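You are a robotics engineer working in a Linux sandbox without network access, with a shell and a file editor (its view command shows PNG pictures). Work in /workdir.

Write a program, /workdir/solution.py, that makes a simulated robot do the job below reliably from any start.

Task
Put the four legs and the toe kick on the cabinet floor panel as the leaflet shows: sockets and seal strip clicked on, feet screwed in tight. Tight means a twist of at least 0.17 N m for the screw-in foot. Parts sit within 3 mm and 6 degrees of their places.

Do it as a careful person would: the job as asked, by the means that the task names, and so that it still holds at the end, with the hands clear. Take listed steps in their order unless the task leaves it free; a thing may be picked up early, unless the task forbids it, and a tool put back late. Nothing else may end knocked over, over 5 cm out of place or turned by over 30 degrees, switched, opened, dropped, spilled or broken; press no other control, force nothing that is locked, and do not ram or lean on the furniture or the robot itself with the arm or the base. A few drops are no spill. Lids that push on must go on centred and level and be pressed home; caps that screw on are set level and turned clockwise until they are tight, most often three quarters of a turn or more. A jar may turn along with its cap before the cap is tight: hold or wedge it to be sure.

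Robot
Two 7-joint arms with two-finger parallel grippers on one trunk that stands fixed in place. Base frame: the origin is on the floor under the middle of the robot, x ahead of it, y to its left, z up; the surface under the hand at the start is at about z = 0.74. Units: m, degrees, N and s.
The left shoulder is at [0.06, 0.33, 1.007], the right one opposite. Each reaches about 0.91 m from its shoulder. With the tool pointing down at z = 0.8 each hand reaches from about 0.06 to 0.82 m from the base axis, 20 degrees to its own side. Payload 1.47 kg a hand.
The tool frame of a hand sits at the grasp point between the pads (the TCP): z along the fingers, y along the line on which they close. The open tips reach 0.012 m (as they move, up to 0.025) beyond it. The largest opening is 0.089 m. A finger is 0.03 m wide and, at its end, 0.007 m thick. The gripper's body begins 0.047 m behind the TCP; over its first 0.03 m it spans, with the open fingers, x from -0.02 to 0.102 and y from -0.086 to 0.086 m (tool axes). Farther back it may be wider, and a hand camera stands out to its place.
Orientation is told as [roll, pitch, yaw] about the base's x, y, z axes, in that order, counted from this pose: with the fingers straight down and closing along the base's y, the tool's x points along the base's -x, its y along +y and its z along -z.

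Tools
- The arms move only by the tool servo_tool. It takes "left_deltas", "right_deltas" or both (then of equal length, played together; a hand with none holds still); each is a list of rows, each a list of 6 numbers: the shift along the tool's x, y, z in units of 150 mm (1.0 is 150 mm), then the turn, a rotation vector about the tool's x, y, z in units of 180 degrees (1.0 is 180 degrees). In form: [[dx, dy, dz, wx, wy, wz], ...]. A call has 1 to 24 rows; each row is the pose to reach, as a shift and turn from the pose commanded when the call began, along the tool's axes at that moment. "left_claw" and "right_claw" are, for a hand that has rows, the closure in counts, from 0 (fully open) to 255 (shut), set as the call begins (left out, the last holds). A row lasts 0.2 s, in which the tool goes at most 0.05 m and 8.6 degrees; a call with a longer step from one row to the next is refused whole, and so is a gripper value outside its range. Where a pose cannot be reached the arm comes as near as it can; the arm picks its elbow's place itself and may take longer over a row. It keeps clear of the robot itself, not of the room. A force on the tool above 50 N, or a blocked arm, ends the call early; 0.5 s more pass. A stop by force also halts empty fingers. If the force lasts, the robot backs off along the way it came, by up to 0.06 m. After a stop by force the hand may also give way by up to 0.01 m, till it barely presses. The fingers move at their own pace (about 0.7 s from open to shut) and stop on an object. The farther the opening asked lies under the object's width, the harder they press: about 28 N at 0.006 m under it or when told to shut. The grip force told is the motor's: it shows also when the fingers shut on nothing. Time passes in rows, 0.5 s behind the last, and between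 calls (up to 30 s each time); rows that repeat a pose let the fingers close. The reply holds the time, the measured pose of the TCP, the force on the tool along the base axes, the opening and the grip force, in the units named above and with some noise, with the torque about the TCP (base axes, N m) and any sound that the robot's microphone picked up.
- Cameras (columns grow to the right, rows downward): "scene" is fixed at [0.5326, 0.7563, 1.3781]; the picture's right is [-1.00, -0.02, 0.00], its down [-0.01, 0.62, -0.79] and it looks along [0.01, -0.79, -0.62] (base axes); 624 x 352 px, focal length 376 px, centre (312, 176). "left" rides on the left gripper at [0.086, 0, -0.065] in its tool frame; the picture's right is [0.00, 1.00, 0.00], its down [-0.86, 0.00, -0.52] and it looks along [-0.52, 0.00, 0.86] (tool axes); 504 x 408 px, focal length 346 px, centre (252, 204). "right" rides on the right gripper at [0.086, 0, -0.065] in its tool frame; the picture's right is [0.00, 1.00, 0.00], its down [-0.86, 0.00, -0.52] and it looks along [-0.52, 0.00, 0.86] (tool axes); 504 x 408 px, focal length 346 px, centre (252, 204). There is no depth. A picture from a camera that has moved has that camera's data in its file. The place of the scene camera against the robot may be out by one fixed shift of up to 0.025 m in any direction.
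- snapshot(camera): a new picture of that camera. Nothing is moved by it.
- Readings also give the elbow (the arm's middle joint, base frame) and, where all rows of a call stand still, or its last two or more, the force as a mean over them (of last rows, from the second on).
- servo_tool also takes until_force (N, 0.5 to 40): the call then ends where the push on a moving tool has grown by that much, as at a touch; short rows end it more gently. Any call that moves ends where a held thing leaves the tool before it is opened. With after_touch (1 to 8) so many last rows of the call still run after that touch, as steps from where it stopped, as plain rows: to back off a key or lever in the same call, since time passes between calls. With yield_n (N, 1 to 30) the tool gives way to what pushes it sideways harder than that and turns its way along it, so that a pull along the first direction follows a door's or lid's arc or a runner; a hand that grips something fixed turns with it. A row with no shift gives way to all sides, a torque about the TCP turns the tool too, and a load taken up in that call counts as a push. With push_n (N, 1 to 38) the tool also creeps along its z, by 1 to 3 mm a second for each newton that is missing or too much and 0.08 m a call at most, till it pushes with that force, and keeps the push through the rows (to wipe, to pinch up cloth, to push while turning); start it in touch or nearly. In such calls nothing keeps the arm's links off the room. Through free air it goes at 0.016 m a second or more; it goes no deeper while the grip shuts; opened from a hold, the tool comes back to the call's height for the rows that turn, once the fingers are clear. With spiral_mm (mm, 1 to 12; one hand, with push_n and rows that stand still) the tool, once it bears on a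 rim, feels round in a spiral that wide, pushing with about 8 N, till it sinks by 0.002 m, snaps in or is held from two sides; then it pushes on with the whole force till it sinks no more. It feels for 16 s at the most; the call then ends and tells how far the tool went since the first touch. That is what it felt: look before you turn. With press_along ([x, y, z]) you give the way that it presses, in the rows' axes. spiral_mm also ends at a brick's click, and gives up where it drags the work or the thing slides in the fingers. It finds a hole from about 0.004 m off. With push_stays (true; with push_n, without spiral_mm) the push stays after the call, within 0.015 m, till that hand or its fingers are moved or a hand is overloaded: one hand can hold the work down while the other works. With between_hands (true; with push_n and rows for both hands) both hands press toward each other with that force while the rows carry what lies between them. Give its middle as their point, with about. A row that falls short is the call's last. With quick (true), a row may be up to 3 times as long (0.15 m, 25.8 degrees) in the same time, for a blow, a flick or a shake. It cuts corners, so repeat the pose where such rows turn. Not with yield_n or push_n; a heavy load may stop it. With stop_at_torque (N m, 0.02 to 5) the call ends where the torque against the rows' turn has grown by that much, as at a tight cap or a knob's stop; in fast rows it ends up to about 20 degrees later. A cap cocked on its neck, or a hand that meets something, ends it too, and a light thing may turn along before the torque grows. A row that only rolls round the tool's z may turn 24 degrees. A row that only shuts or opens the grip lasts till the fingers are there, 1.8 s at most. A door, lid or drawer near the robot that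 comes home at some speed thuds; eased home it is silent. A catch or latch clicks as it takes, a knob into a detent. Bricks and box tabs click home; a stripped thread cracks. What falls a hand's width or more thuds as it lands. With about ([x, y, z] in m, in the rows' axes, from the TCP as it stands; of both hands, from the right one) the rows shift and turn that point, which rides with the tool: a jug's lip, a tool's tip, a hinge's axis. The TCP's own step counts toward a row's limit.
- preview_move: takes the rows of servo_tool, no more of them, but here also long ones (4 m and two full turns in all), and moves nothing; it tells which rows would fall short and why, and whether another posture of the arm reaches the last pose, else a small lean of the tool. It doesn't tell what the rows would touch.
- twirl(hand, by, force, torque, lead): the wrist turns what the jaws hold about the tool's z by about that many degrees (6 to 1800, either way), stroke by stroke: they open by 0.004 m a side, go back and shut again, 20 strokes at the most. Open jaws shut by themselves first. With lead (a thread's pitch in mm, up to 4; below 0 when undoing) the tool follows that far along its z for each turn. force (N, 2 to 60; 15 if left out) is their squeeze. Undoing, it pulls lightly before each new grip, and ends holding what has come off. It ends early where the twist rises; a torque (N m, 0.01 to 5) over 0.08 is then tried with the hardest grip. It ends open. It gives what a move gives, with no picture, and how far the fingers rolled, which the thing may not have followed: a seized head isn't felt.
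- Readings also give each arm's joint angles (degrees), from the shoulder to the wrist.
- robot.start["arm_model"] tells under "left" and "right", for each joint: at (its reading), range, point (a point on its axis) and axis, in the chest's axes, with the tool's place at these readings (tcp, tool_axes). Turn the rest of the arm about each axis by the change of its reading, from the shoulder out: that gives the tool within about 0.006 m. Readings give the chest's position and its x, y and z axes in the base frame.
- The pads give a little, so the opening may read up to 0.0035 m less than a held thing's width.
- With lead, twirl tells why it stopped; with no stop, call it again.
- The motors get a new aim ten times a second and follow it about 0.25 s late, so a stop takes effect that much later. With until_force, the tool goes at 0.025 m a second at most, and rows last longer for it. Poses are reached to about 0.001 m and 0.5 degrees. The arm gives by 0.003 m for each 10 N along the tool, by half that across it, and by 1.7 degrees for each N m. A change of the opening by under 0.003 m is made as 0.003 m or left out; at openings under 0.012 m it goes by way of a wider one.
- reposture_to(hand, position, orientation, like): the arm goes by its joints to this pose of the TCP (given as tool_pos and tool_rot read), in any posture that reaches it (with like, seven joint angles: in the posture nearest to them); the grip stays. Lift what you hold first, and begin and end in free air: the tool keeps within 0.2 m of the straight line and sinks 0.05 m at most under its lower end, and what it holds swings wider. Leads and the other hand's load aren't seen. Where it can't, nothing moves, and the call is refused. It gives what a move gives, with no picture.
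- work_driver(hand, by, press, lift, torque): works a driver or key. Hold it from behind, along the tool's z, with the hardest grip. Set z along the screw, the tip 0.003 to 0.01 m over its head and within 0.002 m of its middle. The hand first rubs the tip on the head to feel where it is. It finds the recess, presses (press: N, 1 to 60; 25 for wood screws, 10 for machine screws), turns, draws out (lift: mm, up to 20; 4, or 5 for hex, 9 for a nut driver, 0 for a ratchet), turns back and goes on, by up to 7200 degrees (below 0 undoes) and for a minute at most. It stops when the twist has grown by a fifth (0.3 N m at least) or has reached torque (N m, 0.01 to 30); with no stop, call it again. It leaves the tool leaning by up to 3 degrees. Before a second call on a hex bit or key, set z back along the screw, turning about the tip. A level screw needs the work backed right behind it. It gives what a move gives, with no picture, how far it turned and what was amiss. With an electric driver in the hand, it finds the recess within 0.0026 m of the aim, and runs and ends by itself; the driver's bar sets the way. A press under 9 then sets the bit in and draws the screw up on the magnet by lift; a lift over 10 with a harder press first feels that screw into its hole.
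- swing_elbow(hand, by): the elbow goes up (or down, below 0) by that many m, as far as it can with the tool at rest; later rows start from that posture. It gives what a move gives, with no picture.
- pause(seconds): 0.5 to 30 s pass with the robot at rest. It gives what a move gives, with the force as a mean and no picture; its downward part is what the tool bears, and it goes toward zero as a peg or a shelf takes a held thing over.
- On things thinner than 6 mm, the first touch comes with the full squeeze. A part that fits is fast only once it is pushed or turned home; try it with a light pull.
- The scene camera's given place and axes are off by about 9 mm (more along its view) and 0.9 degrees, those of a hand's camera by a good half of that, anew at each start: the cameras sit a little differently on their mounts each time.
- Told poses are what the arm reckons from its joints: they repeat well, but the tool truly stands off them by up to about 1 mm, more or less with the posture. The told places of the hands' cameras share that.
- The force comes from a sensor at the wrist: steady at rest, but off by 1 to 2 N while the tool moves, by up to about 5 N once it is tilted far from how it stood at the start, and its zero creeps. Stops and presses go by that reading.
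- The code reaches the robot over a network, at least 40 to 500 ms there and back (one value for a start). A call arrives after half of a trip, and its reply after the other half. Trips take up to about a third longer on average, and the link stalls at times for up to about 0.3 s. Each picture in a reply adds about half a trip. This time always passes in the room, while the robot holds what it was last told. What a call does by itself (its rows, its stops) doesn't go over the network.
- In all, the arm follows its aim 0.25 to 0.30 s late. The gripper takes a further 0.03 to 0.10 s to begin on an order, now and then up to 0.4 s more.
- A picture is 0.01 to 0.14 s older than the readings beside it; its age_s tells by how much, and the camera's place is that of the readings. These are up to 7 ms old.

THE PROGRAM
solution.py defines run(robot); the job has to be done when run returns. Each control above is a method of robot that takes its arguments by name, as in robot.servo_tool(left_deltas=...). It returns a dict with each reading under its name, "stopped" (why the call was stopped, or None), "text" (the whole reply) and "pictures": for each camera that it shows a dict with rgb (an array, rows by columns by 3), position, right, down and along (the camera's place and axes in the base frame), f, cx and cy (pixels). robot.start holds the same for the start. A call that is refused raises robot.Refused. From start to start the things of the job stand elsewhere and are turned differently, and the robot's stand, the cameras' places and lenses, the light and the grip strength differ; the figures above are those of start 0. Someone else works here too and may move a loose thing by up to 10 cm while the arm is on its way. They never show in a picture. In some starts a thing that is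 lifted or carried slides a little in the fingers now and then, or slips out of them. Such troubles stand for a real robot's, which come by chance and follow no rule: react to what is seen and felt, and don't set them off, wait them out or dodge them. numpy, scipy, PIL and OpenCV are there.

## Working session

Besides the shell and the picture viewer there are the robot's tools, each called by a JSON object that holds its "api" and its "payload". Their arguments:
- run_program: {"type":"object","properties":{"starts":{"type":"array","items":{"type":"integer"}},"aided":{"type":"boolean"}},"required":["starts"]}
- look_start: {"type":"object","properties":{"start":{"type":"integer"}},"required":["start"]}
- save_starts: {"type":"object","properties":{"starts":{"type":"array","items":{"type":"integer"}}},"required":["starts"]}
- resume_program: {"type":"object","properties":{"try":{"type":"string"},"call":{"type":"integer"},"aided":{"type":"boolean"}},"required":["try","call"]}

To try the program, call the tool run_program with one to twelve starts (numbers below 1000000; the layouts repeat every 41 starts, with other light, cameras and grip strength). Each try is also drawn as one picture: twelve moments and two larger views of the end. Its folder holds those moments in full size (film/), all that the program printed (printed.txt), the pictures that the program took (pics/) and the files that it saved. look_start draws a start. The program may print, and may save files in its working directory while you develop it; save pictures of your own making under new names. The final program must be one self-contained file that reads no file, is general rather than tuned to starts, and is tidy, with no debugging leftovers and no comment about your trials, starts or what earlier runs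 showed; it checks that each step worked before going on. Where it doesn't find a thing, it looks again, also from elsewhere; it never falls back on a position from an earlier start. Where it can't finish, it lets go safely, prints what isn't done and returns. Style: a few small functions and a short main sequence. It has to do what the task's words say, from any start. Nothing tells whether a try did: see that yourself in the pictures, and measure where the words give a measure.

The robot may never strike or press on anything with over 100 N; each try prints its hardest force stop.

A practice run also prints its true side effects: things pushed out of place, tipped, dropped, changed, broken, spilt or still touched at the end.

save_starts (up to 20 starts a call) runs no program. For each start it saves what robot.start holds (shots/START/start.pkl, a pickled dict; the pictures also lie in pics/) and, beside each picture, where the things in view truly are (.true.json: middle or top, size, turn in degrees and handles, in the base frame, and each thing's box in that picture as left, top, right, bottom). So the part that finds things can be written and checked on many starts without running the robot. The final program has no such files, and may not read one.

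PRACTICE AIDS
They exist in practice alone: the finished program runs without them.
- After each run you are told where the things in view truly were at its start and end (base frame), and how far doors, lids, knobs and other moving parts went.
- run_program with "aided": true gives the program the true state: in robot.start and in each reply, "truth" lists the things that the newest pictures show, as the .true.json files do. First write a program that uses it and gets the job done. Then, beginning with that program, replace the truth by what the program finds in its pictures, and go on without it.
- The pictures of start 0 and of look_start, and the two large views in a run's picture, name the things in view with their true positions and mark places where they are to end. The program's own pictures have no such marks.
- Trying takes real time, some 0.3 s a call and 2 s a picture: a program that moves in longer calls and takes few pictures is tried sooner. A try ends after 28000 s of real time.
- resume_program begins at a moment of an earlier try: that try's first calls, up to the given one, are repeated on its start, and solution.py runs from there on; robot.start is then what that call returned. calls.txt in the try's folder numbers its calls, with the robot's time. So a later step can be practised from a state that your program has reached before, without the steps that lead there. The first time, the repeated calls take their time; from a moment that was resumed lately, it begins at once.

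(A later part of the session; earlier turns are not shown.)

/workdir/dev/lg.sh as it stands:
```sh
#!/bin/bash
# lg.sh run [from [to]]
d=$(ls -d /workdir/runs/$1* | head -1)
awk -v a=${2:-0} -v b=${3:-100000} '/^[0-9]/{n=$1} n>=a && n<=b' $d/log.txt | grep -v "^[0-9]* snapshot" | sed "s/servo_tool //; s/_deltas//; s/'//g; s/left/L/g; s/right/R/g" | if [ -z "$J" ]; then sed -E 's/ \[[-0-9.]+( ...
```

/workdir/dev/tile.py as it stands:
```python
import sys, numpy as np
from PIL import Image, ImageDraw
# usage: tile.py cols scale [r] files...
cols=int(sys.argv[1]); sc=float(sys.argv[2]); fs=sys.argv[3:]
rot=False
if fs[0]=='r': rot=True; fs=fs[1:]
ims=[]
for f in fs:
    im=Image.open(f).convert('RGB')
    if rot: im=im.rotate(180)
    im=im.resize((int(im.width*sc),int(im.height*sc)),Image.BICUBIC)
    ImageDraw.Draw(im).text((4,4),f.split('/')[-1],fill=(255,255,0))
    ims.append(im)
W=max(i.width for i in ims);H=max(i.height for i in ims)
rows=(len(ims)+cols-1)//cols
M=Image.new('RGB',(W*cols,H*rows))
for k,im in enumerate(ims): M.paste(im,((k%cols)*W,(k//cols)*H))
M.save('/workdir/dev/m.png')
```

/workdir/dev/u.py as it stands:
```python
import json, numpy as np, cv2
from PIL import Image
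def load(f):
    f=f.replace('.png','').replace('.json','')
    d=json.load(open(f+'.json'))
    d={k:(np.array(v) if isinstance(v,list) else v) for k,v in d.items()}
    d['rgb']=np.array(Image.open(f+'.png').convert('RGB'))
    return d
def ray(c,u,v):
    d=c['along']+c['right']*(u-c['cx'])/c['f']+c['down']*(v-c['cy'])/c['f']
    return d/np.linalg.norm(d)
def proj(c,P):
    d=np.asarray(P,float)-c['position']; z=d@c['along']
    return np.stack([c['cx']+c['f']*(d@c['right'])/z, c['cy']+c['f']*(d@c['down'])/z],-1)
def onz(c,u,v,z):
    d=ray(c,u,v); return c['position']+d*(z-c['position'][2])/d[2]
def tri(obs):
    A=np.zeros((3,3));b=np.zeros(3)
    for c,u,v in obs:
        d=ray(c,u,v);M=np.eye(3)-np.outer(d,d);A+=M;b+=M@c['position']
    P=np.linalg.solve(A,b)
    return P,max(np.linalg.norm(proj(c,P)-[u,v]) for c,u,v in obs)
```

```bash
cd /workdir; J=1 W=420 dev/lg.sh 022_start0 379 390; echo ...; J=1 W=420 dev/lg.sh 022_start0 419 452
```

```text
# panel [588.8 -8.6 759.6 | 0.0 0.0 -92.0] 0.84
# mate [-0.1 -0.0 -0.1 | -0.0 0.0 0.0] 0.75
# check clip [-0.1 0.3 -0.2 | -0.1 -0.0 -1.8] 0.73
# STATE 379
# ===== foot L cost 2.8 [456.8 -306.1 790.5 | -0.0 -0.0 10.2] -> [-105.0 100.0 117.0 | 0.0 0.0 180.0] lean 14
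380 L_claw=0,L=12 t=694.7 | [0.4394,-0.2856,0.8884] [0.0,14.1,130.5] [0.0,-0.9,-0.7] [0.12,-0.03,0.03] 0.0888 [53.7,45.6,8.3,68.2,-10.3,53.0,14.5]
381 pause seconds=0.5 t=696.0 | [0.4395,-0.2855,0.8888] [0.0,14.2,130.4] [-0.1,-0.9,-0.8] [0.1,-0.04,0.02] 0.0888 [53.6,45.5,8.4,68.3,-10.3,52.8,14.5] | [0.3001,-0.4781,1.0376] [-0.3,-0.1,179.9] [-0.2,0.5,-0.4] [-0.06,-0.01,0.0] 0.0888 [-5.8,-41.7,-18.7,138.6,-12.2,82.0,-18.1]
# loose foot [0.6 0.4 -0.1 | 0.0 -0.0 9.9] 0.47
383 L_claw=62,L=5 t=698.5 | [0.4561,-0.3042,0.8229] [0.1,14.1,139.9] [0.1,-1.1,-0.9] [0.14,-0.02,0.04] 0.0677 [56.4,57.0,4.9,58.6,-10.9,51.5,24.3]
384 until_force=6,L=7 t=700.8 | [0.4562,-0.3043,0.7917] [0.1,14.2,140.4] [0.4,-1.0,-1.0] [0.11,0.03,0.02] 0.0677 [56.6,59.7,4.5,59.0,-11.1,48.4,25.3]
385 L=1 t=701.8 | [0.4551,-0.3043,0.7916] [0.1,14.2,140.4] [0.2,-1.0,-0.9] [0.12,0.02,0.03] 0.0677 [56.7,59.4,4.5,59.4,-11.1,48.2,25.4]
386 L_claw=254,L=1 t=703.7 | [0.455,-0.3044,0.7912] [0.1,14.1,140.1] [0.3,-0.8,-0.8] [0.1,0.02,0.02] 0.0496 [56.6,59.5,4.5,59.4,-11.2,48.2,25.1]
387 until_force=40,L=6 t=705.8 | [0.455,-0.3039,0.8157] [0.1,14.1,140.1] [0.0,-0.7,-1.5] [0.07,-0.02,0.03] 0.0496 [56.5,57.4,4.8,59.0,-10.9,50.7,24.7]
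388 L=16 t=709.7 | [0.665,0.0736,0.9745] [-0.1,14.1,-153.4] [0.5,-0.2,0.3] [0.03,0.08,0.02] 0.0 [37.7,31.5,-15.6,76.7,-3.3,63.9,52.8] >> heard: thud / row 15: the held thing L the tool; cmd=meas
# TROUBLE the foot slipped out of the fingers
389 L_claw=203,L=1 t=711.0 | [0.6649,0.0733,0.9744] [-0.1,14.2,-153.5] [0.6,-0.3,0.3] [0.04,0.09,0.03] 0.0181 [37.7,31.5,-15.6,76.8,-3.4,63.9,52.7]
390 L=4 t=712.6 | [0.6659,0.0736,1.0147] [-0.1,14.2,-153.5] [0.3,-0.1,-0.4] [0.03,0.03,0.01] 0.0181 [37.2,31.3,-15.5,70.5,-3.3,70.2,51.9]
...
# candidate foot [691.4 -307.2 791.1 | 0.0 0.0 16.7] 0.56 0.57
# candidate foot [612.9 -306.7 790.8 | -0.0 -0.0 18.0] 0.55 0.51
# candidate foot [534.5 -306.0 790.0 | 0.0 0.0 12.2] 0.54 0.52
# candidate foot [679.6 -134.4 790.8 | 0.0 -0.0 20.1] 0.26 0.3
# candidate foot [537.1 -114.5 790.9 | -0.0 0.0 -1.1] 0.26 0.24
# candidate foot [379.6 -185.9 791.0 | -0.0 0.0 19.9] 0.17 0.16
# candidate seal strip [574.0 -390.1 781.3 | 0.0 -0.0 -0.3] 0.63 0.84
# candidate seal strip [579.6 -177.4 775.0 | 0.0 -0.0 -0.3] 0.43 0.41
# candidate seal strip [574.5 -407.7 781.3 | 0.0 0.0 179.7] 0.4 0.39
# candidate foot [527.7 -113.4 793.4 | 0.0 -0.0 0.2] 0.39 0.35
# candidate foot [682.4 -111.9 792.4 | 0.0 0.0 11.9] 0.34 0.28
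# candidate foot [689.3 92.1 791.2 | -0.0 0.0 18.5] 0.33 0.29
# candidate foot [758.4 -17.7 791.6 | 0.0 -0.0 -0.9] 0.33 0.28
# candidate foot [535.4 101.3 793.5 | -0.0 0.0 0.7] 0.31 0.36
# candidate foot [612.9 -306.7 791.3 | 0.0 -0.0 18.0] 0.23 0.49
# candidate foot [537.5 100.9 790.7 | -0.0 0.0 20.2] 0.31 0.28
# candidate foot [687.2 104.9 791.0 | 0.0 0.0 10.2] 0.21 0.21
# candidate foot [376.1 172.3 790.7 | 0.0 0.0 0.9] 0.15 0.13
# candidate foot [427.3 57.9 790.8 | -0.0 0.0 -0.0] 0.15 0.16
# candidate foot [468.1 370.2 790.9 | 0.0 -0.0 9.0] 0.14 0.16
# candidate foot [493.5 133.0 791.1 | -0.0 0.0 20.7] 0.14 0.15
# candidate foot [691.4 -307.2 791.1 | 0.0 0.0 16.7] 0.56 0.57
# candidate foot [612.9 -306.7 790.8 | -0.0 -0.0 18.0] 0.55 0.51
# candidate foot [534.5 -306.0 790.0 | 0.0 0.0 12.2] 0.54 0.52
# candidate foot [679.6 -134.4 790.8 | 0.0 -0.0 20.1] 0.26 0.3
# candidate foot [537.1 -114.5 790.9 | -0.0 0.0 -1.1] 0.26 0.24
# candidate foot [379.6 -185.9 791.0 | -0.0 0.0 19.9] 0.17 0.16
# stray foot 1.33 [776.8 -15.5 754.9 | 143.9 5.1 75.4] 144
# ===== handover foot R cost 3.0 [776.8 -15.5 754.9 | 143.9 5.1 75.4] [-0.0 6.1 -52.9 | 0.0 -21.1 90.0] [-0.0 0.0 -1.2 | 180.0 0.0 180.0]
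420 R=12 t=808.2 | [0.2995,-0.4783,1.0374] [0.1,-0.1,179.8] [-0.3,0.5,-0.7] [-0.07,-0.02,-0.01] 0.0888 [27.8,-55.4,-37.9,136.9,-30.5,91.8,3.1]
421 reposture_to hand=R,position=[0.3, -0.478, 1.037],orientation=[0.0, -0.0, 180.0],like=[0.0, -30.0, 0.0, 130.0, 0.0, 70.0, 0.0] t=810.0 | [0.3,-0.4779,1.0373] [0.1,0.0,179.9] [-0.5,0.6,-0.6] [-0.08,-0.05,0.0] 0.0888 [-5.7,-42.0,-18.5,138.9,-12.5,81.8,-17.7]
422 L_claw=0,L=19 t=814.7 | [0.7295,0.0095,0.8968] [5.5,15.0,166.7] [0.4,-0.7,-0.5] [0.08,0.03,0.02] 0.0888 [21.2,48.6,6.4,62.2,-2.9,53.7,12.2]
423 pause seconds=0.5 t=816.0 | [0.7292,0.0096,0.8976] [5.5,15.0,166.7] [0.3,-0.8,-0.9] [0.09,0.01,0.02] 0.0888 [21.2,48.6,6.4,62.2,-2.9,53.7,12.2] | [0.3,-0.4779,1.0376] [0.2,0.0,179.9] [-0.2,0.6,-0.6] [-0.07,0.0,-0.01] 0.0888 [-5.6,-42.1,-18.6,138.9,-12.6,81.8,-17.7]
# loose foot [0.8 0.0 0.4 | -1.1 0.1 -0.4] 0.44
425 L_claw=147,L=4 t=818.3 | [0.7531,-0.0022,0.8328] [5.4,16.2,167.1] [0.9,-1.4,0.2] [0.15,0.1,0.02] 0.0377 [22.3,59.4,5.6,54.1,-3.6,49.7,12.7]
426 until_force=6,L=7 t=820.5 | [0.7507,-0.004,0.7989] [5.5,16.0,167.2] [0.5,-1.0,-0.8] [0.11,0.05,0.03] 0.0377 [22.5,61.8,5.5,55.3,-3.6,46.3,12.9]
427 L=1 t=821.6 | [0.7522,-0.0041,0.7998] [5.5,16.0,167.2] [0.4,-1.2,-1.2] [0.14,0.01,0.05] 0.0377 [22.5,62.2,5.5,54.5,-3.6,46.7,12.8]
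428 L_claw=254,L=1 t=822.8 | [0.7521,-0.0041,0.7998] [5.5,16.0,167.2] [0.1,-1.2,-0.9] [0.13,-0.01,0.04] 0.0207 [22.5,62.2,5.5,54.5,-3.6,46.7,12.8]
429 until_force=40,L=6 t=824.9 | [0.7519,-0.0042,0.8243] [5.5,16.0,167.2] [0.6,-0.8,-1.6] [0.08,0.05,0.01] 0.0207 [22.5,60.2,5.6,54.1,-3.5,49.2,12.8]
430 L=14 t=828.5 | [0.4199,0.0988,1.0807] [-0.1,0.0,167.6] [0.8,-0.7,-0.7] [0.1,0.12,0.01] 0.0207 [23.0,-10.0,8.8,108.8,1.5,81.1,19.0]
431 R_claw=62,R=1 t=829.7 | [0.3,-0.4778,1.0376] [0.2,0.0,179.9] [-0.5,0.8,-0.8] [-0.1,-0.05,0.0] 0.067 [-5.6,-42.1,-18.5,138.9,-12.6,81.8,-17.7]
# REFUSED reposture_to it found no way there; nothing moved
432 reposture_to hand=L,position=[0.38, 0.026, 1.078],orientation=[-0.371, 79.457, 89.615],like=[0.0, -30.0, 0.0, 130.0, 0.0, 70.0, 0.0] t=833.2 | [0.3803,0.0252,1.0779] [0.3,79.3,90.2] [0.7,-1.2,-3.9] [-0.5,0.02,-0.12] 0.0207 [98.4,-66.3,-64.8,152.9,30.1,16.2,-90.5]
433 reposture_to hand=R,position=[0.38, -0.114, 1.098],orientation=[79.457, -0.006, 0.008],like=[0.0, -30.0, 0.0, 130.0, 0.0, 70.0, 0.0] t=837.4 | [0.38,-0.1142,1.0987] [79.6,0.0,-0.2] [-0.6,0.1,-3.0] [0.45,0.01,-0.09] 0.067 [101.4,-38.2,-93.9,127.7,-126.7,-55.1,-30.7]
434 R=3 t=839.1 | [0.3798,-0.0652,1.0876] [79.5,0.0,0.1] [-0.7,-0.1,-3.1] [0.48,0.01,-0.09] 0.067 [109.6,-40.1,-95.3,128.9,-123.0,-47.6,-33.7]
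435 until_force=5,R=9 t=841.7 | [0.3802,-0.0265,1.0812] [79.6,0.0,0.1] [-0.7,-0.1,-3.2] [0.48,0.01,-0.1] 0.067 [116.4,-42.3,-96.3,129.0,-119.8,-41.4,-36.4]
436 R_claw=254,R=1 t=843.5 | [0.38,-0.0267,1.0811] [79.5,0.0,0.1] [-0.7,-0.4,-3.1] [0.48,0.0,-0.11] 0.0496 [116.3,-42.3,-96.2,129.0,-119.9,-41.4,-36.4]
437 L_claw=144,L=1 t=844.7 | [0.3803,0.0258,1.0785] [0.1,79.3,90.1] [0.3,-1.0,-4.1] [-0.59,0.02,-0.07] 0.0385 [98.2,-66.3,-64.7,153.0,30.1,16.3,-90.4]
438 L=9 t=847.4 | [0.3803,0.1048,1.0932] [0.0,79.3,90.0] [0.7,-1.0,-3.9] [-0.55,0.02,-0.11] 0.0385 [79.7,-68.9,-62.1,153.3,25.3,33.6,-87.0]
439 reposture_to hand=L,position=[0.3, 0.479, 1.037],orientation=[0.0, -0.0, 180.0],like=[0.0, -30.0, 0.0, 130.0, 0.0, 70.0, 0.0] t=850.2 | [0.2997,0.4792,1.0375] [0.0,0.2,-179.9] [0.4,-0.7,-0.6] [0.1,0.07,0.0] 0.0385 [-7.4,-41.8,-17.6,138.9,-11.7,81.5,-19.0]
# REFUSED reposture_to it found no way there; nothing moved
# TROUBLE reposture_to was refused: it found no way there; nothing moved
440 R=19 t=854.9 | [0.5602,-0.0096,0.9248] [10.8,0.0,-79.3] [-0.5,1.1,-0.6] [-0.13,-0.07,-0.03] 0.0496 [46.5,68.6,-69.0,31.1,-119.8,-87.4,96.6] >> R hand out of reach, approached as far as the arm can: row 16 (row 16: the arm is stretched; short by 0.005 m and 2.0 degrees)
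441 until_force=5,R=24 t=856.5 | [0.5608,-0.011,0.9135] [9.8,0.0,-80.3] [-0.6,0.5,-0.7] [-0.07,-0.09,-0.02] 0.0496 [44.6,71.8,-74.3,27.0,-113.6,-89.6,98.5] >> R hand out of reach, approached as far as the arm can: row 4 (row 4: joint 6 at its end (1 is at the shoulder); short by 0.005 m and 1.0 degrees)
# REFUSED row 1 steps farther than a row can; nothing moved
# TROUBLE was refused: row 1 steps farther than a row can; nothing moved
442 R=6 t=858.1 | [0.5603,-0.0121,0.9217] [10.0,0.1,-80.3] [-0.5,0.6,-0.8] [-0.07,-0.08,-0.02] 0.0496 [45.8,72.5,-82.6,28.8,-106.0,-91.8,96.7] >> R hand out of reach, approached as far as the arm can: row 2 (row 2: joint 6 at its end (1 is at the shoulder); short by 0.011 m and 5.0 degrees)
443 until_force=5,R=24 t=859.7 | [0.5614,-0.0122,0.9104] [9.6,0.1,-81.5] [-0.5,0.8,-0.7] [-0.09,-0.07,-0.02] 0.0496 [46.3,75.8,-92.0,30.0,-96.6,-93.7,96.7] >> R hand out of reach, approached as far as the arm can: row 4 (row 4: joint 6 at its end (1 is at the shoulder); short by 0.006 m and 1.0 degrees)
# REFUSED row 1 steps farther than a row can; nothing moved
# TROUBLE was refused: row 1 steps farther than a row can; nothing moved
444 R=5 t=861.0 | [0.5613,-0.0131,0.9165] [9.7,0.1,-81.5] [-0.3,0.7,-0.9] [-0.09,-0.05,-0.02] 0.0496 [45.8,75.5,-92.9,29.1,-95.8,-94.4,97.1] >> R hand out of reach, approached as far as the arm can: row 1 (row 1: joint 6 at its end (1 is at the shoulder); short by 0.006 m and 0.0 degrees)
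445 until_force=5,R=24 t=862.7 | [0.5618,-0.0131,0.9088] [9.3,0.3,-82.0] [-0.7,0.7,-0.7] [-0.08,-0.11,-0.01] 0.0496 [44.9,76.2,-92.6,27.6,-95.4,-94.2,98.3] >> R hand out of reach, approached as far as the arm can: row 3 (row 3: joint 6 at its end (1 is at the shoulder); short by 0.005 m and 1.0 degrees)
# REFUSED row 1 steps farther than a row can; nothing moved
# TROUBLE was refused: row 1 steps farther than a row can; nothing moved
446 R=5 t=864.1 | [0.5608,-0.0144,0.9146] [9.3,0.2,-82.0] [-0.6,0.7,-0.9] [-0.08,-0.09,-0.02] 0.0496 [44.4,75.7,-92.8,26.8,-95.3,-94.8,98.6] >> R hand out of reach, approached as far as the arm can: row 1 (row 1: joint 6 at its end (1 is at the shoulder); short by 0.007 m and 0.0 degrees)
447 until_force=5,R=24 t=865.7 | [0.5619,-0.014,0.903] [8.8,0.5,-83.0] [-0.5,0.5,-0.5] [-0.07,-0.08,-0.01] 0.0496 [45.3,76.9,-93.2,28.9,-94.5,-94.2,98.6] >> R hand out of reach, approached as far as the arm can: row 4 (row 4: joint 6 at its end (1 is at the shoulder); short by 0.005 m and 1.0 degrees)
# REFUSED row 1 steps farther than a row can; nothing moved
# TROUBLE was refused: row 1 steps farther than a row can; nothing moved
448 R=5 t=867.0 | [0.5601,-0.0153,0.9123] [8.8,0.5,-83.0] [-0.6,0.7,-0.9] [-0.09,-0.1,-0.01] 0.0496 [43.8,75.9,-92.7,25.9,-94.9,-95.1,100.0] >> R hand out of reach, approached as far as the arm can: row 1 (row 1: joint 6 at its end (1 is at the shoulder); short by 0.01 m and 0.0 degrees)
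449 until_force=5,R=24 t=868.5 | [0.5602,-0.0155,0.9054] [8.4,0.6,-83.6] [-0.6,0.6,-0.5] [-0.08,-0.09,-0.01] 0.0496 [46.5,76.5,-92.6,31.7,-95.5,-94.4,97.6] >> R hand out of reach, approached as far as the arm can: row 3 (row 3: joint 6 at its end (1 is at the shoulder); short by 0.005 m and 1.0 degrees)
# REFUSED row 1 steps farther than a row can; nothing moved
450 R=16 t=873.2 | [0.2987,-0.479,1.0366] [0.1,0.1,179.8] [-0.8,0.8,-0.9] [-0.1,-0.11,0.0] 0.0496 [53.1,39.7,-120.1,118.6,-146.3,-84.8,103.0]
# REFUSED reposture_to it found no way there; nothing moved
```

View /workdir/runs/022_start0/film.png

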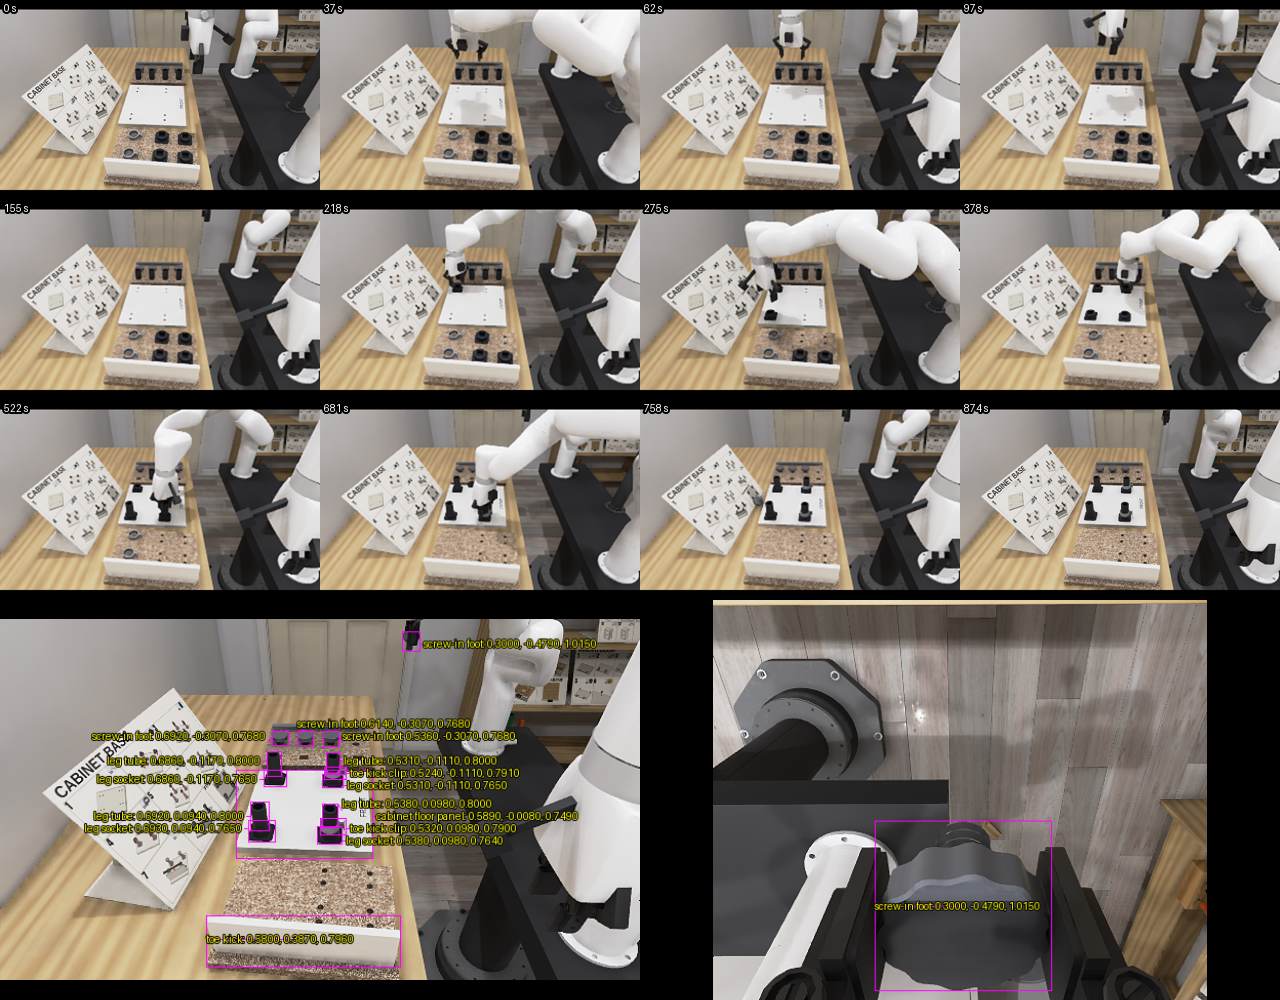

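```bash
cd /workdir; W=250 dev/lg.sh 022_start6 232 330 | grep -v candidate | cut -c1-200 | head -150
```

```text
# panel [619.6 0.1 758.5 | -0.0 -0.0 -90.1] 0.84
# mate [0.2 0.0 -0.0 | 0.0 -0.0 0.0] 0.78
# check tube [-0.0 0.2 -0.3 | -0.0 -0.1 0.2] 0.8
# STATE 232
# ===== tube R cost 1.5 [592.2 -222.6 818.7 | 0.0 0.0 177.6] -> [105.0 100.0 79.0 | 0.0 0.0 180.0] lean 7
233 L=17 t=344.5 | [0.2997,0.4786,1.0369] [0.1,0.1,-180.0] [0.5,-0.3,0.1] [0.04,0.08,0.01] 0.0888
234 reposture_to hand=L,position=[0.3, 0.479, 1.037],orientation=[0.0, -0.0, 180.0],like=[0.0, -30.0, 0.0, 130.0, 0.0, 70.0, 0.0] t=345.3 | [0.3,0.4784,1.0367] [0.1,-0.1,180.0] [0.0,0.1,0.0] [-0.03,0.
235 R_claw=0,R=14 t=348.8 | [0.5909,-0.2348,0.9115] [-0.1,7.0,-92.5] [-0.1,-0.1,0.2] [0.02,-0.03,0.02] 0.0884
236 pause seconds=0.5 t=349.9 | [0.3,0.4783,1.0367] [0.1,-0.1,180.0] [0.5,-0.6,-0.5] [0.08,0.09,0.0] 0.0888 | [0.5909,-0.2349,0.9112] [-0.1,7.0,-92.6] [0.0,0.0,0.1] [0.01,-0.02,0.01] 0.0884
# loose tube [0.2 -0.3 0.2 | 0.0 0.0 -0.1] 0.73
238 R_claw=105,R=4 t=351.8 | [0.5919,-0.2235,0.8534] [-0.2,7.0,-92.6] [0.0,-0.2,-0.1] [0.04,0.0,0.02] 0.0524
239 until_force=6,R=9 t=354.2 | [0.5923,-0.2231,0.8127] [-0.1,7.0,-92.6] [0.2,-0.3,0.2] [0.06,0.0,0.03] 0.0524
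240 R=1 t=354.9 | [0.5922,-0.2232,0.8126] [-0.1,7.0,-92.6] [0.0,-0.3,0.2] [0.05,-0.02,0.02] 0.0524
241 R_claw=254,R=1 t=356.1 | [0.5923,-0.2232,0.8127] [-0.1,7.0,-92.6] [0.0,-0.3,0.3] [0.04,-0.03,0.02] 0.034
242 until_force=40,R=6 t=357.8 | [0.5921,-0.2234,0.8369] [-0.1,7.0,-92.6] [0.5,0.0,0.1] [-0.02,0.07,0.03] 0.034
243 R=16 t=361.6 | [0.7047,-0.1043,0.9306] [-0.3,7.4,-179.9] [0.1,-0.4,-0.2] [0.06,0.0,0.03] 0.034
244 pause seconds=0.5 t=362.6 | [0.2999,0.4784,1.0367] [0.1,-0.1,-180.0] [0.1,-0.3,-0.5] [0.03,0.03,0.01] 0.0888 | [0.7047,-0.1047,0.9308] [-0.2,7.4,-179.8] [0.2,-0.4,-0.2] [0.07,0.02,0.03] 0.034
# held-wide 0.58 0.59 [0.2 0.3 -0.4 | 0.1 0.3 -10.1]
# held tube in tool [3.2 0.9 -6.9 | -6.8 -2.0 82.0] moved [-0.9 -1.5 1.1 | -0.2 -1.1 8.1] 0.58
# panel [621.8 -1.1 759.3 | -0.0 0.0 -90.3] 0.72
# mate [0.1 0.3 -0.1 | -0.0 -0.0 0.0] 0.74
246 R=2 t=378.1 | [0.7189,-0.1054,0.8752] [1.1,6.9,172.0] [-0.4,0.3,-0.4] [-0.04,-0.05,0.0] 0.034
247 until_force=8,R=4 t=379.6 | [0.7189,-0.1058,0.8563] [1.0,6.9,172.0] [-0.3,-0.5,-0.6] [0.07,-0.07,0.03] 0.034
248 R=1 t=380.3 | [0.719,-0.1053,0.8548] [1.0,6.9,171.6] [0.1,-0.4,-0.6] [0.04,0.0,0.02] 0.034
249 R=1 t=381.1 | [0.7194,-0.1054,0.8522] [1.0,6.9,171.5] [0.0,0.1,-0.3] [-0.01,-0.01,0.02] 0.034
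250 until_force=3.0,R=9 t=382.8 | [0.7191,-0.1055,0.848] [1.0,6.9,171.5] [-0.1,0.2,0.2] [0.0,0.0,0.02] 0.034 >> row 6: TOUCH; cmd=line
# off [0.1 0.2 17.1 | 0.1 -0.0 -0.2]
251 R=4 t=384.1 | [0.7191,-0.1054,0.848] [1.0,6.9,171.5] [-2.7,-0.7,5.3] [-0.03,0.1,0.03] 0.034
# off [0.2 0.2 17.1 | 0.1 -0.0 -0.2]
252 R=3 t=385.5 | [0.7187,-0.1054,0.8478] [0.8,7.2,171.7] [-2.0,-0.4,7.7] [-0.06,0.12,0.05] 0.034
# off [0.2 0.6 16.9 | -0.2 -0.2 0.1]
253 R=2 t=386.4 | [0.7187,-0.1055,0.8477] [0.7,7.5,171.7] [0.0,0.2,7.1] [0.02,0.0,0.08] 0.034
254 stop_at_torque=0.2,R=6 t=388.2 | [0.7184,-0.1053,0.8467] [1.1,7.7,177.6] [0.9,0.1,5.4] [0.09,-0.15,0.04] 0.034
# off [0.6 0.9 15.8 | -0.7 0.2 5.9]
255 R=2 t=389.1 | [0.7184,-0.1054,0.8467] [1.1,7.6,177.7] [-0.1,0.7,6.7] [0.08,-0.11,0.07] 0.034
256 stop_at_torque=0.2,R=12 t=393.3 | [0.7184,-0.1051,0.8487] [0.8,7.7,166.0] [-1.7,0.1,9.3] [-0.02,0.01,0.15] 0.034
# off [0.3 1.1 17.8 | -0.7 -0.1 -5.6]
257 R=3 t=394.5 | [0.7186,-0.1063,0.8538] [0.8,7.6,165.8] [0.1,-0.2,-0.6] [0.03,0.01,0.01] 0.034
258 R=1 t=395.2 | [0.7196,-0.1038,0.8541] [1.1,7.1,171.7] [0.0,0.1,-0.3] [-0.02,-0.01,0.01] 0.034
259 R=1 t=396.0 | [0.7194,-0.1033,0.8523] [1.1,7.2,171.6] [0.0,-0.2,-0.2] [0.03,-0.01,0.03] 0.034
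260 until_force=3.0,R=9 t=397.5 | [0.7194,-0.1035,0.8494] [1.1,7.1,171.6] [0.0,-0.2,0.9] [0.08,-0.01,0.02] 0.034 >> row 5: TOUCH; cmd=line
# off [0.2 -0.1 18.5 | -0.1 0.1 -0.1]
261 R=4 t=398.9 | [0.7198,-0.1035,0.8494] [1.0,7.1,171.7] [-1.5,-0.9,5.5] [0.06,0.11,0.04] 0.034
# off [0.1 -0.5 18.5 | -0.1 -0.0 0.0]
262 R=2 t=399.9 | [0.7193,-0.1035,0.8494] [0.9,7.5,171.6] [1.3,-0.4,5.4] [0.02,-0.03,0.01] 0.034
# off [0.1 0.1 18.5 | -0.5 -0.1 -0.0]
263 R=2 t=400.8 | [0.7193,-0.1036,0.8494] [0.8,7.5,171.6] [0.4,-0.4,7.7] [0.1,0.03,0.02] 0.034
264 stop_at_torque=0.2,R=6 t=402.6 | [0.7187,-0.1052,0.8465] [1.2,7.7,177.9] [0.0,-1.5,5.7] [0.06,-0.01,0.05] 0.034
# off [-1.3 0.6 15.6 | -0.7 0.3 6.2]
265 R=2 t=403.5 | [0.7187,-0.1052,0.8465] [1.2,7.7,177.9] [-0.3,-1.3,6.2] [0.03,0.01,0.06] 0.034
266 stop_at_torque=0.2,R=12 t=408.1 | [0.7191,-0.105,0.8483] [1.1,7.5,166.0] [-0.9,-2.2,8.5] [-0.15,0.11,0.12] 0.034
# off [-1.6 0.4 17.4 | -0.5 0.1 -5.7]
267 R=3 t=409.2 | [0.7185,-0.1046,0.8537] [1.1,7.5,166.0] [0.0,-0.5,-0.4] [0.07,-0.02,0.02] 0.034
268 R=1 t=410.0 | [0.7174,-0.1046,0.8531] [0.7,7.2,171.6] [-0.4,-0.1,-0.7] [0.03,-0.08,0.02] 0.034
269 R=1 t=410.7 | [0.7178,-0.1046,0.8525] [1.4,7.1,171.6] [0.1,-0.3,-0.1] [0.06,0.01,0.02] 0.034
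270 until_force=3.0,R=9 t=412.4 | [0.7181,-0.1043,0.8491] [1.4,7.0,171.6] [0.1,-0.1,0.4] [-0.01,0.0,0.02] 0.034 >> row 6: TOUCH; cmd=line
# off [0.4 -0.5 18.2 | 0.1 0.4 -0.1]
271 R=4 t=413.8 | [0.7186,-0.1043,0.8489] [1.5,7.0,171.6] [-1.0,-0.4,5.3] [-0.09,0.13,0.01] 0.034
# off [0.4 -1.0 18.0 | 0.1 0.5 -0.1]
272 R=2 t=414.7 | [0.7182,-0.1048,0.849] [1.0,7.3,171.6] [1.5,-0.2,6.8] [-0.07,-0.04,0.03] 0.034
# off [-0.2 -0.6 18.1 | -0.3 0.0 -0.1]
273 R=2 t=415.7 | [0.7181,-0.1048,0.849] [1.0,7.3,171.6] [1.3,-0.1,7.0] [-0.09,-0.06,0.03] 0.034
274 stop_at_torque=0.2,R=6 t=417.4 | [0.7183,-0.1039,0.8487] [0.8,7.4,177.9] [0.9,0.9,6.6] [0.05,-0.11,0.02] 0.034
# off [1.0 -0.8 17.8 | -0.4 -0.2 6.3]
275 R=2 t=418.4 | [0.7183,-0.1038,0.8486] [1.0,7.4,177.9] [0.3,0.3,8.0] [-0.04,-0.01,0.02] 0.034
276 stop_at_torque=0.2,R=12 t=421.4 | [0.7191,-0.105,0.8485] [1.2,7.4,166.1] [1.6,-0.8,7.6] [-0.17,-0.02,0.03] 0.034
# off [-0.5 -1.4 17.6 | -0.4 0.2 -5.6]
277 R=3 t=422.5 | [0.7198,-0.1056,0.8546] [1.2,7.2,166.1] [-0.1,0.1,-0.2] [-0.02,-0.02,0.02] 0.034
278 R=1 t=423.3 | [0.7169,-0.106,0.853] [1.0,7.0,171.6] [-0.2,0.3,-0.2] [-0.02,-0.03,0.01] 0.034
279 R=1 t=424.0 | [0.7184,-0.1068,0.8521] [1.0,7.1,171.6] [-0.6,0.0,-0.6] [0.01,-0.09,0.02] 0.034
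280 until_force=3.0,R=9 t=425.8 | [0.718,-0.1062,0.8487] [1.0,7.1,171.6] [-0.3,0.5,0.2] [0.05,-0.08,0.03] 0.034 >> row 6: TOUCH; cmd=line
# off [0.4 -0.4 17.8 | -0.1 -0.0 -0.1]
281 R=4 t=427.3 | [0.718,-0.1062,0.8487] [0.9,7.2,171.6] [-0.4,1.0,5.1] [0.04,-0.01,0.0] 0.034
# off [0.4 -0.4 17.8 | -0.2 -0.1 -0.0]
282 R=2 t=428.3 | [0.7181,-0.1062,0.8487] [0.9,7.3,171.6] [-1.3,0.6,7.4] [-0.03,0.03,0.02] 0.034
# off [0.4 -0.5 17.8 | -0.3 -0.1 -0.0]
283 R=2 t=429.3 | [0.7178,-0.1061,0.8487] [0.9,7.5,171.6] [0.6,0.1,6.8] [-0.01,-0.02,0.03] 0.034
284 stop_at_torque=0.2,R=6 t=431.0 | [0.717,-0.1051,0.8485] [1.0,7.4,178.0] [0.1,1.5,6.9] [0.08,-0.01,0.01] 0.034
# off [1.8 0.5 17.6 | -0.4 0.0 6.3]
285 R=2 t=432.0 | [0.717,-0.1051,0.8485] [1.1,7.5,178.0] [0.6,0.7,7.6] [0.02,0.0,0.02] 0.034
286 stop_at_torque=0.2,R=12 t=434.9 | [0.7185,-0.1051,0.8485] [1.1,7.8,166.1] [1.1,0.2,7.7] [-0.08,-0.07,0.05] 0.034
# off [1.4 -0.7 17.6 | -0.8 0.2 -5.6]
287 R=3 t=436.1 | [0.7179,-0.1054,0.8541] [1.0,7.8,166.1] [-0.3,-0.3,-0.4] [0.05,-0.05,0.01] 0.034
288 R=1 t=437.0 | [0.7195,-0.1077,0.8538] [1.1,6.9,171.8] [0.3,-0.1,-0.4] [0.02,0.03,0.01] 0.034
289 R=1 t=437.7 | [0.7193,-0.1076,0.8516] [1.0,6.9,171.8] [-0.2,0.2,-0.1] [-0.02,-0.05,0.03] 0.034
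290 until_force=3.0,R=8 t=439.2 | [0.7197,-0.1074,0.8501] [1.1,6.9,171.8] [0.0,0.0,0.7] [-0.01,-0.06,0.02] 0.034 >> row 5: TOUCH; cmd=line
# off [0.3 -0.4 19.2 | 0.1 0.1 0.1]
291 R=4 t=440.7 | [0.72,-0.1073,0.85] [1.0,7.1,171.8] [-0.5,-0.1,5.0] [-0.06,-0.05,0.02] 0.034
# off [0.3 -0.7 19.1 | -0.1 -0.0 0.1]
292 R=2 t=441.7 | [0.7197,-0.1073,0.85] [1.0,7.4,171.8] [0.2,0.2,6.9] [-0.04,-0.05,0.02] 0.034
# off [0.4 -0.4 19.1 | -0.4 0.0 0.1]
293 R=2 t=442.6 | [0.7197,-0.1073,0.85] [1.0,7.4,171.8] [0.0,0.2,7.0] [-0.05,-0.06,0.02] 0.034
294 stop_at_torque=0.2,R=6 t=444.6 | [0.7185,-0.1061,0.8482] [0.8,7.4,177.9] [-0.9,1.4,5.5] [0.01,0.09,0.02] 0.034
# off [1.8 0.8 17.3 | -0.4 -0.2 6.3]
295 R=2 t=445.5 | [0.7184,-0.1061,0.8482] [0.8,7.6,177.8] [0.0,1.3,6.8] [0.02,0.02,0.02] 0.034
296 stop_at_torque=0.2,R=12 t=448.5 | [0.7192,-0.1056,0.8482] [0.4,7.3,165.8] [1.9,1.8,6.0] [0.1,-0.14,0.05] 0.034
# off [1.8 0.3 17.3 | -0.4 -0.6 -5.8]
297 R=3 t=449.6 | [0.7188,-0.1059,0.8542] [0.5,7.3,165.8] [-0.3,0.2,-0.4] [-0.02,-0.05,0.01] 0.034
298 R=1 t=450.4 | [0.721,-0.107,0.8539] [1.0,7.2,171.5] [-0.2,-0.4,-0.9] [0.05,-0.03,0.03] 0.034
299 R=1 t=451.1 | [0.721,-0.1063,0.8517] [1.0,7.2,171.5] [0.0,0.1,-0.5] [-0.01,-0.02,0.02] 0.034
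300 until_force=3.0,R=8 t=452.9 | [0.7212,-0.1054,0.8479] [0.8,7.3,171.5] [0.5,1.9,0.9] [0.14,-0.04,0.03] 0.034 >> row 6: TOUCH; cmd=line
# off [1.2 -0.1 17.0 | -0.3 -0.2 -0.1]
301 R=4 t=454.2 | [0.7218,-0.1052,0.8477] [0.7,7.3,171.5] [-1.4,2.3,5.0] [0.1,0.03,0.04] 0.034
# off [1.4 -0.7 16.8 | -0.3 -0.3 -0.1]
302 R=3 t=455.4 | [0.7216,-0.105,0.8475] [0.6,7.3,172.0] [0.3,1.9,5.5] [0.09,-0.07,0.04] 0.034
# off [1.6 -0.5 16.6 | -0.4 -0.4 0.4]
303 R=2 t=456.4 | [0.7216,-0.1051,0.8474] [0.6,7.3,172.0] [-1.0,1.5,7.8] [0.1,-0.03,0.07] 0.034
304 stop_at_torque=0.2,R=6 t=458.1 | [0.7216,-0.1055,0.846] [0.7,7.5,177.7] [2.6,2.5,5.5] [0.13,-0.23,0.09] 0.034
# off [1.4 -0.6 15.1 | -0.5 -0.2 6.1]
305 R=2 t=459.1 | [0.7218,-0.1053,0.8459] [0.9,7.4,177.9] [0.1,0.6,8.0] [0.03,-0.04,0.16] 0.034
306 stop_at_torque=0.2,R=12 t=460.1 | [0.7219,-0.1054,0.8457] [0.8,7.4,177.7] [0.5,1.6,0.6] [0.03,-0.04,0.09] 0.034 >> row 3: the torque grew by the amount asked; cmd=meas
# off [1.5 -0.9 14.8 | -0.4 -0.2 6.1]
307 R=2 t=461.0 | [0.7217,-0.1055,0.852] [1.0,7.4,177.7] [0.1,-0.3,-0.5] [0.05,0.0,0.02] 0.034
308 R=1 t=461.8 | [0.7217,-0.1047,0.8536] [1.2,6.9,171.7] [-0.1,-0.1,-0.2] [0.02,-0.04,0.02] 0.034
309 R=1 t=462.6 | [0.7205,-0.1049,0.8513] [1.2,6.9,171.6] [-0.4,0.0,-0.8] [-0.02,-0.07,0.02] 0.034
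310 until_force=3.0,R=8 t=464.3 | [0.7216,-0.1046,0.8479] [1.1,6.9,171.6] [0.0,0.2,0.1] [-0.04,-0.04,0.01] 0.034 >> row 6: TOUCH; cmd=line
# off [0.1 -0.6 17.0 | 0.1 0.1 -0.1]
311 R=4 t=465.6 | [0.7215,-0.1046,0.8479] [1.1,7.1,171.7] [0.5,0.4,4.8] [-0.07,0.03,0.01] 0.034
# off [0.1 -0.4 17.0 | -0.1 0.1 0.0]
312 R=2 t=466.6 | [0.7216,-0.1045,0.8478] [1.2,7.2,171.7] [0.3,-0.6,6.8] [-0.14,0.04,0.03] 0.034
# off [0.2 -0.5 16.9 | -0.2 0.2 0.0]
313 R=2 t=467.6 | [0.7221,-0.1045,0.8475] [1.2,7.3,171.7] [0.8,-0.9,7.7] [-0.12,0.03,0.03] 0.034
314 stop_at_torque=0.2,R=6 t=469.3 | [0.7225,-0.1051,0.8462] [1.0,7.5,177.5] [2.5,-0.7,5.6] [-0.09,-0.18,0.05] 0.034
# off [-0.2 -1.5 15.3 | -0.5 0.0 5.8]
315 R=2 t=470.3 | [0.7225,-0.1053,0.8458] [0.8,7.6,177.5] [3.7,0.0,5.7] [-0.03,-0.25,0.08] 0.034
316 stop_at_torque=0.2,R=12 t=471.3 | [0.7224,-0.1051,0.8457] [1.0,7.7,177.5] [0.4,0.3,0.5] [0.0,-0.15,0.09] 0.034 >> row 3: the torque grew by the amount asked; cmd=meas
# off [-0.2 -1.4 14.8 | -0.7 0.1 5.8]
317 R=2 t=472.2 | [0.7224,-0.1051,0.851] [1.0,7.7,177.3] [-0.6,0.2,-0.4] [-0.02,-0.08,0.01] 0.034
318 R=5 t=473.8 | [0.7074,-0.1024,0.9302] [1.0,6.8,171.6] [-0.4,0.0,0.0] [0.01,-0.06,0.03] 0.034
319 pause seconds=0.5 t=474.9 | [0.2999,0.4784,1.0367] [0.1,-0.1,180.0] [0.3,-0.1,-0.5] [-0.01,0.06,0.01] 0.0888 | [0.7075,-0.1022,0.9301] [1.0,6.8,171.6] [-0.3,-0.1,-0.3] [0.03,-0.05,0.03] 0.034
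# held-wide 0.39 0.74 [-1.0 -2.2 3.2 | 2.1 -3.9 39.9]
# held tube in tool [7.1 0.9 -6.8 | -8.6 -12.5 36.6] moved [-0.5 -3.8 0.4 | 5.2 -6.3 45.8] 0.74
# panel [621.4 -1.6 758.9 | -0.0 0.0 -90.2] 0.69
# mate [0.0 -0.0 -0.1 | -0.0 -0.0 0.0] 0.8
321 R=6 t=490.3 | [0.7166,-0.1087,0.8739] [0.6,15.4,-144.4] [-0.4,-0.1,-0.7] [0.03,-0.07,0.01] 0.034
322 until_force=8,R=4 t=491.6 | [0.7168,-0.1089,0.8552] [0.6,15.3,-144.4] [0.2,0.1,-0.4] [-0.01,0.03,0.02] 0.034
323 R=1 t=492.4 | [0.7159,-0.1093,0.8515] [0.6,15.3,-144.4] [-0.3,0.1,-0.7] [0.01,-0.05,0.02] 0.034
324 R=1 t=493.3 | [0.7167,-0.11,0.8506] [0.5,14.8,-144.5] [-0.1,-0.3,-0.8] [0.06,-0.02,0.01] 0.034
325 until_force=3.0,R=9 t=494.8 | [0.717,-0.1091,0.8487] [0.5,14.8,-144.5] [-0.4,-0.3,0.1] [0.05,-0.07,0.01] 0.034 >> row 5: TOUCH; cmd=line
# off [-0.6 -0.1 19.4 | 0.2 -0.3 -0.1]
326 R=4 t=496.1 | [0.7173,-0.1092,0.8487] [0.5,15.1,-144.4] [-0.9,0.2,4.4] [-0.02,-0.06,0.01] 0.034
# off [-0.8 -0.0 19.4 | 0.0 -0.0 0.0]
327 R=3 t=497.3 | [0.717,-0.1092,0.8487] [0.6,15.4,-144.4] [-0.1,0.4,6.0] [-0.02,-0.09,0.01] 0.034
# off [-0.5 0.0 19.4 | -0.1 0.3 -0.0]
328 R=2 t=498.3 | [0.7169,-0.1092,0.8487] [0.7,15.5,-144.4] [-0.2,-0.6,7.1] [-0.01,-0.08,0.01] 0.034
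329 stop_at_torque=0.2,R=6 t=500.0 | [0.7172,-0.1092,0.8486] [0.7,15.7,-138.3] [-0.4,0.2,7.2] [0.03,-0.03,-0.01] 0.034
# off [-0.4 -0.4 19.3 | -0.2 0.6 6.1]
330 R=2 t=501.0 | [0.7172,-0.1093,0.8486] [0.7,15.7,-138.3] [-0.1,0.2,7.2] [0.02,-0.04,0.02] 0.034
```

```bash
cd /workdir; ls runs/022_start6/fit_0[2-5]*; python3 dev/tile.py 4 0.8 $(ls runs/022_start6/fit_0{23[3-9],24[0-9],32[0-9],39[0-9],4[0-9][0-9]}_*.jpg 2>/dev/null| head -12)
```

```text
runs/022_start6/fit_0201_019_panel.jpg
runs/022_start6/fit_0201_020_check.jpg
runs/022_start6/fit_0204_021_loose.jpg
runs/022_start6/fit_0212_022_held.jpg
runs/022_start6/fit_0212_023_panel.jpg
runs/022_start6/fit_0232_024_panel.jpg
runs/022_start6/fit_0232_025_check.jpg
runs/022_start6/fit_0237_026_loose.jpg
runs/022_start6/fit_0245_027_held.jpg
runs/022_start6/fit_0245_028_panel.jpg
runs/022_start6/fit_0320_029_held.jpg
runs/022_start6/fit_0320_030_panel.jpg
runs/022_start6/fit_0395_031_held.jpg
runs/022_start6/fit_0395_032_panel.jpg
runs/022_start6/fit_0470_033_held.jpg
runs/022_start6/fit_0470_034_panel.jpg
runs/022_start6/fit_0580_035_loose.jpg
```

```bash
cd /workdir; R=runs/022_start6; python3 dev/tile.py 3 1 $R/fit_0212_022_held.jpg $R/fit_0245_027_held.jpg $R/fit_0320_029_held.jpg $R/fit_0395_031_held.jpg $R/fit_0470_033_held.jpg $R/fit_0713_*held.jpg; awk '/^[0-9]/{n=$1} /^#/{print n, $0}' $R/log.txt | grep -E "held" | cut -c1-200; cat dev/rv.py; cat dev/v.py; ls $R/pics | head; ls $R/pics | wc -l
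```

```text
88 # held socket in tool [0.9 0.9 7.5 | 6.3 -1.7 -75.2] moved [0.9 0.1 0.7 | 0.6 0.1 0.4] 0.77
121 # held socket in tool [0.3 0.2 7.9 | 6.2 -1.8 -74.9] moved [0.3 -0.4 -0.1 | 0.6 0.1 0.0] 0.73
153 # held socket in tool [0.7 0.7 5.0 | 0.4 -1.1 164.7] moved [0.4 -0.9 1.1 | -0.3 -1.3 0.3] 0.68
182 # held socket in tool [0.2 0.4 6.3 | 0.2 -0.8 165.1] moved [-0.6 -0.3 0.3 | -0.2 -0.7 -0.1] 0.65
212 # held tube in tool [2.9 0.2 -5.7 | 3.7 6.2 -150.1] moved [-0.1 0.8 -0.1 | -0.2 -0.2 75.6] 0.81
245 # held-wide 0.58 0.59 [0.2 0.3 -0.4 | 0.1 0.3 -10.1]
245 # held tube in tool [3.2 0.9 -6.9 | -6.8 -2.0 82.0] moved [-0.9 -1.5 1.1 | -0.2 -1.1 8.1] 0.58
320 # held-wide 0.39 0.74 [-1.0 -2.2 3.2 | 2.1 -3.9 39.9]
320 # held tube in tool [7.1 0.9 -6.8 | -8.6 -12.5 36.6] moved [-0.5 -3.8 0.4 | 5.2 -6.3 45.8] 0.74
395 # held tube in tool [7.8 1.0 -6.6 | 10.5 -11.9 -41.5] moved [-0.7 -0.4 0.0 | -0.2 -0.8 76.0] 0.63
470 # held tube in tool [8.6 1.1 -6.4 | 11.8 -13.3 -41.0] moved [-0.6 0.6 -0.0 | -1.3 -1.3 -0.7] 0.68
684 # held tube in tool [2.9 0.7 -6.1 | 6.6 0.2 -89.1] moved [0.7 1.3 0.1 | 0.4 0.4 -0.9] 0.66
713 # held-wide 0.55 0.6 [0.8 0.3 0.9 | -0.1 0.3 18.5]
713 # held tube in tool [3.5 0.2 -6.7 | 1.7 7.2 -159.9] moved [1.5 0.2 1.1 | 0.8 0.3 -4.9] 0.55
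788 # held tube in tool [3.6 0.1 -7.1 | -0.6 7.2 -179.8] moved [0.0 0.1 0.5 | -0.3 -0.1 19.7] 0.69
exec(open('/workdir/dev/v.py').read())
import os,re
def state(run,n=None):
    fs=sorted(glob.glob(f'/workdir/runs/{run}/state_*.pkl'),key=lambda f:int(re.findall(r'(\d+)\.pkl',f)[0]))
    fs=[f for f in fs if n is None or int(re.findall(r'(\d+)\.pkl',f)[0])<=n]
    return pickle.load(open(fs[-1],'rb'))
def view_at(run,n,w=0.0888):
    calls=[int(l.split()[0]) for l in open(f'/workdir/runs/{run}/log.txt') if re.match(r'\d+ snapshot',l)]
    pics=sorted([f for f in glob.glob(f'/workdir/runs/{run}/pics/*.png') if not os.path.basename(f).startswith('000')],key=lambda f:int(os.path.basename(f).split('_')[0]))
    f=pics[calls.index(n)]; st=state(run,n); v=V(f,w,st['mounts']['right' in f]); v.white=st['whites']['right' in f]; return v
import sys,json,pickle,glob,time; sys.path.insert(0,'/workdir/dev')
from PIL import Image, ImageDraw
import u
class LOG:
    note=staticmethod(print); draw=staticmethod(lambda *a: None)
for f in sorted(glob.glob('/workdir/src/[a-y]_*.py')): exec(compile(open(f).read(),f,'exec'))
np.set_printoptions(precision=4,suppress=True,linewidth=200)
M0={'left':twist(np.array([4.783,-1.135,3.95])/1000,np.radians([0.173,-0.024,-0.098])),'right':twist(np.array([-1.217,2.272,5.897])/1000,np.radians([0.245,0.04,0.152]))}
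NOM=np.eye(4);NOM[:3,:3]=np.array([[0,-0.8565,-0.5162],[1,0,0],[0,-0.5162,0.8565]]);NOM[:3,3]=[0.0868,0,-0.0655]
def V(f,w=0.0888,mount=None):
    p=u.load(f if f.startswith('/') else '/workdir/runs/'+f); side='left' if 'left' in f else 'right'
    v=View(p,M0[side] if mount is None else mount); v.tool=v.told@inv(NOM); v.blockers=fingers(v.tool,w); return v
def show(v,things,others=(),box=None,sc=3,gamma=0.6,blk=False,txt=''):
    im=(255*(v.rgb/255)**gamma).astype(np.uint8)
    e=np.vstack([t.edges(v.eye) for t in things]); e=e[v.shows(e[:,:3],(*things,*others))]
    px=v.project(e[:,:3])
    if blk: px=np.vstack([px]+[v.project(t.edges(v.eye)[:,:3]) for t in v.blockers])
    if box is None:
        c=(px.max(0)+px.min(0))/2 if len(px) else np.array([252,204]); h=max(np.ptp(px,axis=0).max()/2+12,30) if len(px) else 200
    else: c,h=np.array(box[:2]),box[2]
    S=480; k=S/(2*h)
    A=np.array([[k,0,S/2-k*c[0]],[0,k,S/2-k*c[1]]])
    out=cv2.warpAffine(im,A,(S,S),flags=cv2.INTER_CUBIC)
    for p in px@A[:,:2].T+A[:,2]:
        if abs(p).max()<2000: cv2.circle(out,(int(round(p[0]*8)),int(round(p[1]*8))),9,(255,0,0),-1,cv2.LINE_AA,3)
    cv2.putText(out,txt,(3,14),0,0.45,(255,255,0),1,cv2.LINE_AA)
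    return out
def save(ims,cols=4,scale=1):
    ims=list(ims)
    while len(ims)%cols: ims.append(ims[0]*0)
    M=np.vstack([np.hstack(ims[i:i+cols]) for i in range(0,len(ims),cols)])
    if scale!=1: M=cv2.resize(M,None,fx=scale,fy=scale,interpolation=cv2.INTER_AREA)
    Image.fromarray(M).save('/workdir/dev/m.png')
def desc(T):
    e=Rotation.from_matrix(T[:3,:3]).as_euler('xyz',degrees=True)
    return '[%.4f %.4f %.4f | %.1f %.1f %.2f]'%(*T[:3,3],*e)
000_left.json
000_left.png
000_right.json
000_right.png
000_scene.json
000_scene.png
006_left.json
006_left.png
010_left.json
010_left.png
378
```

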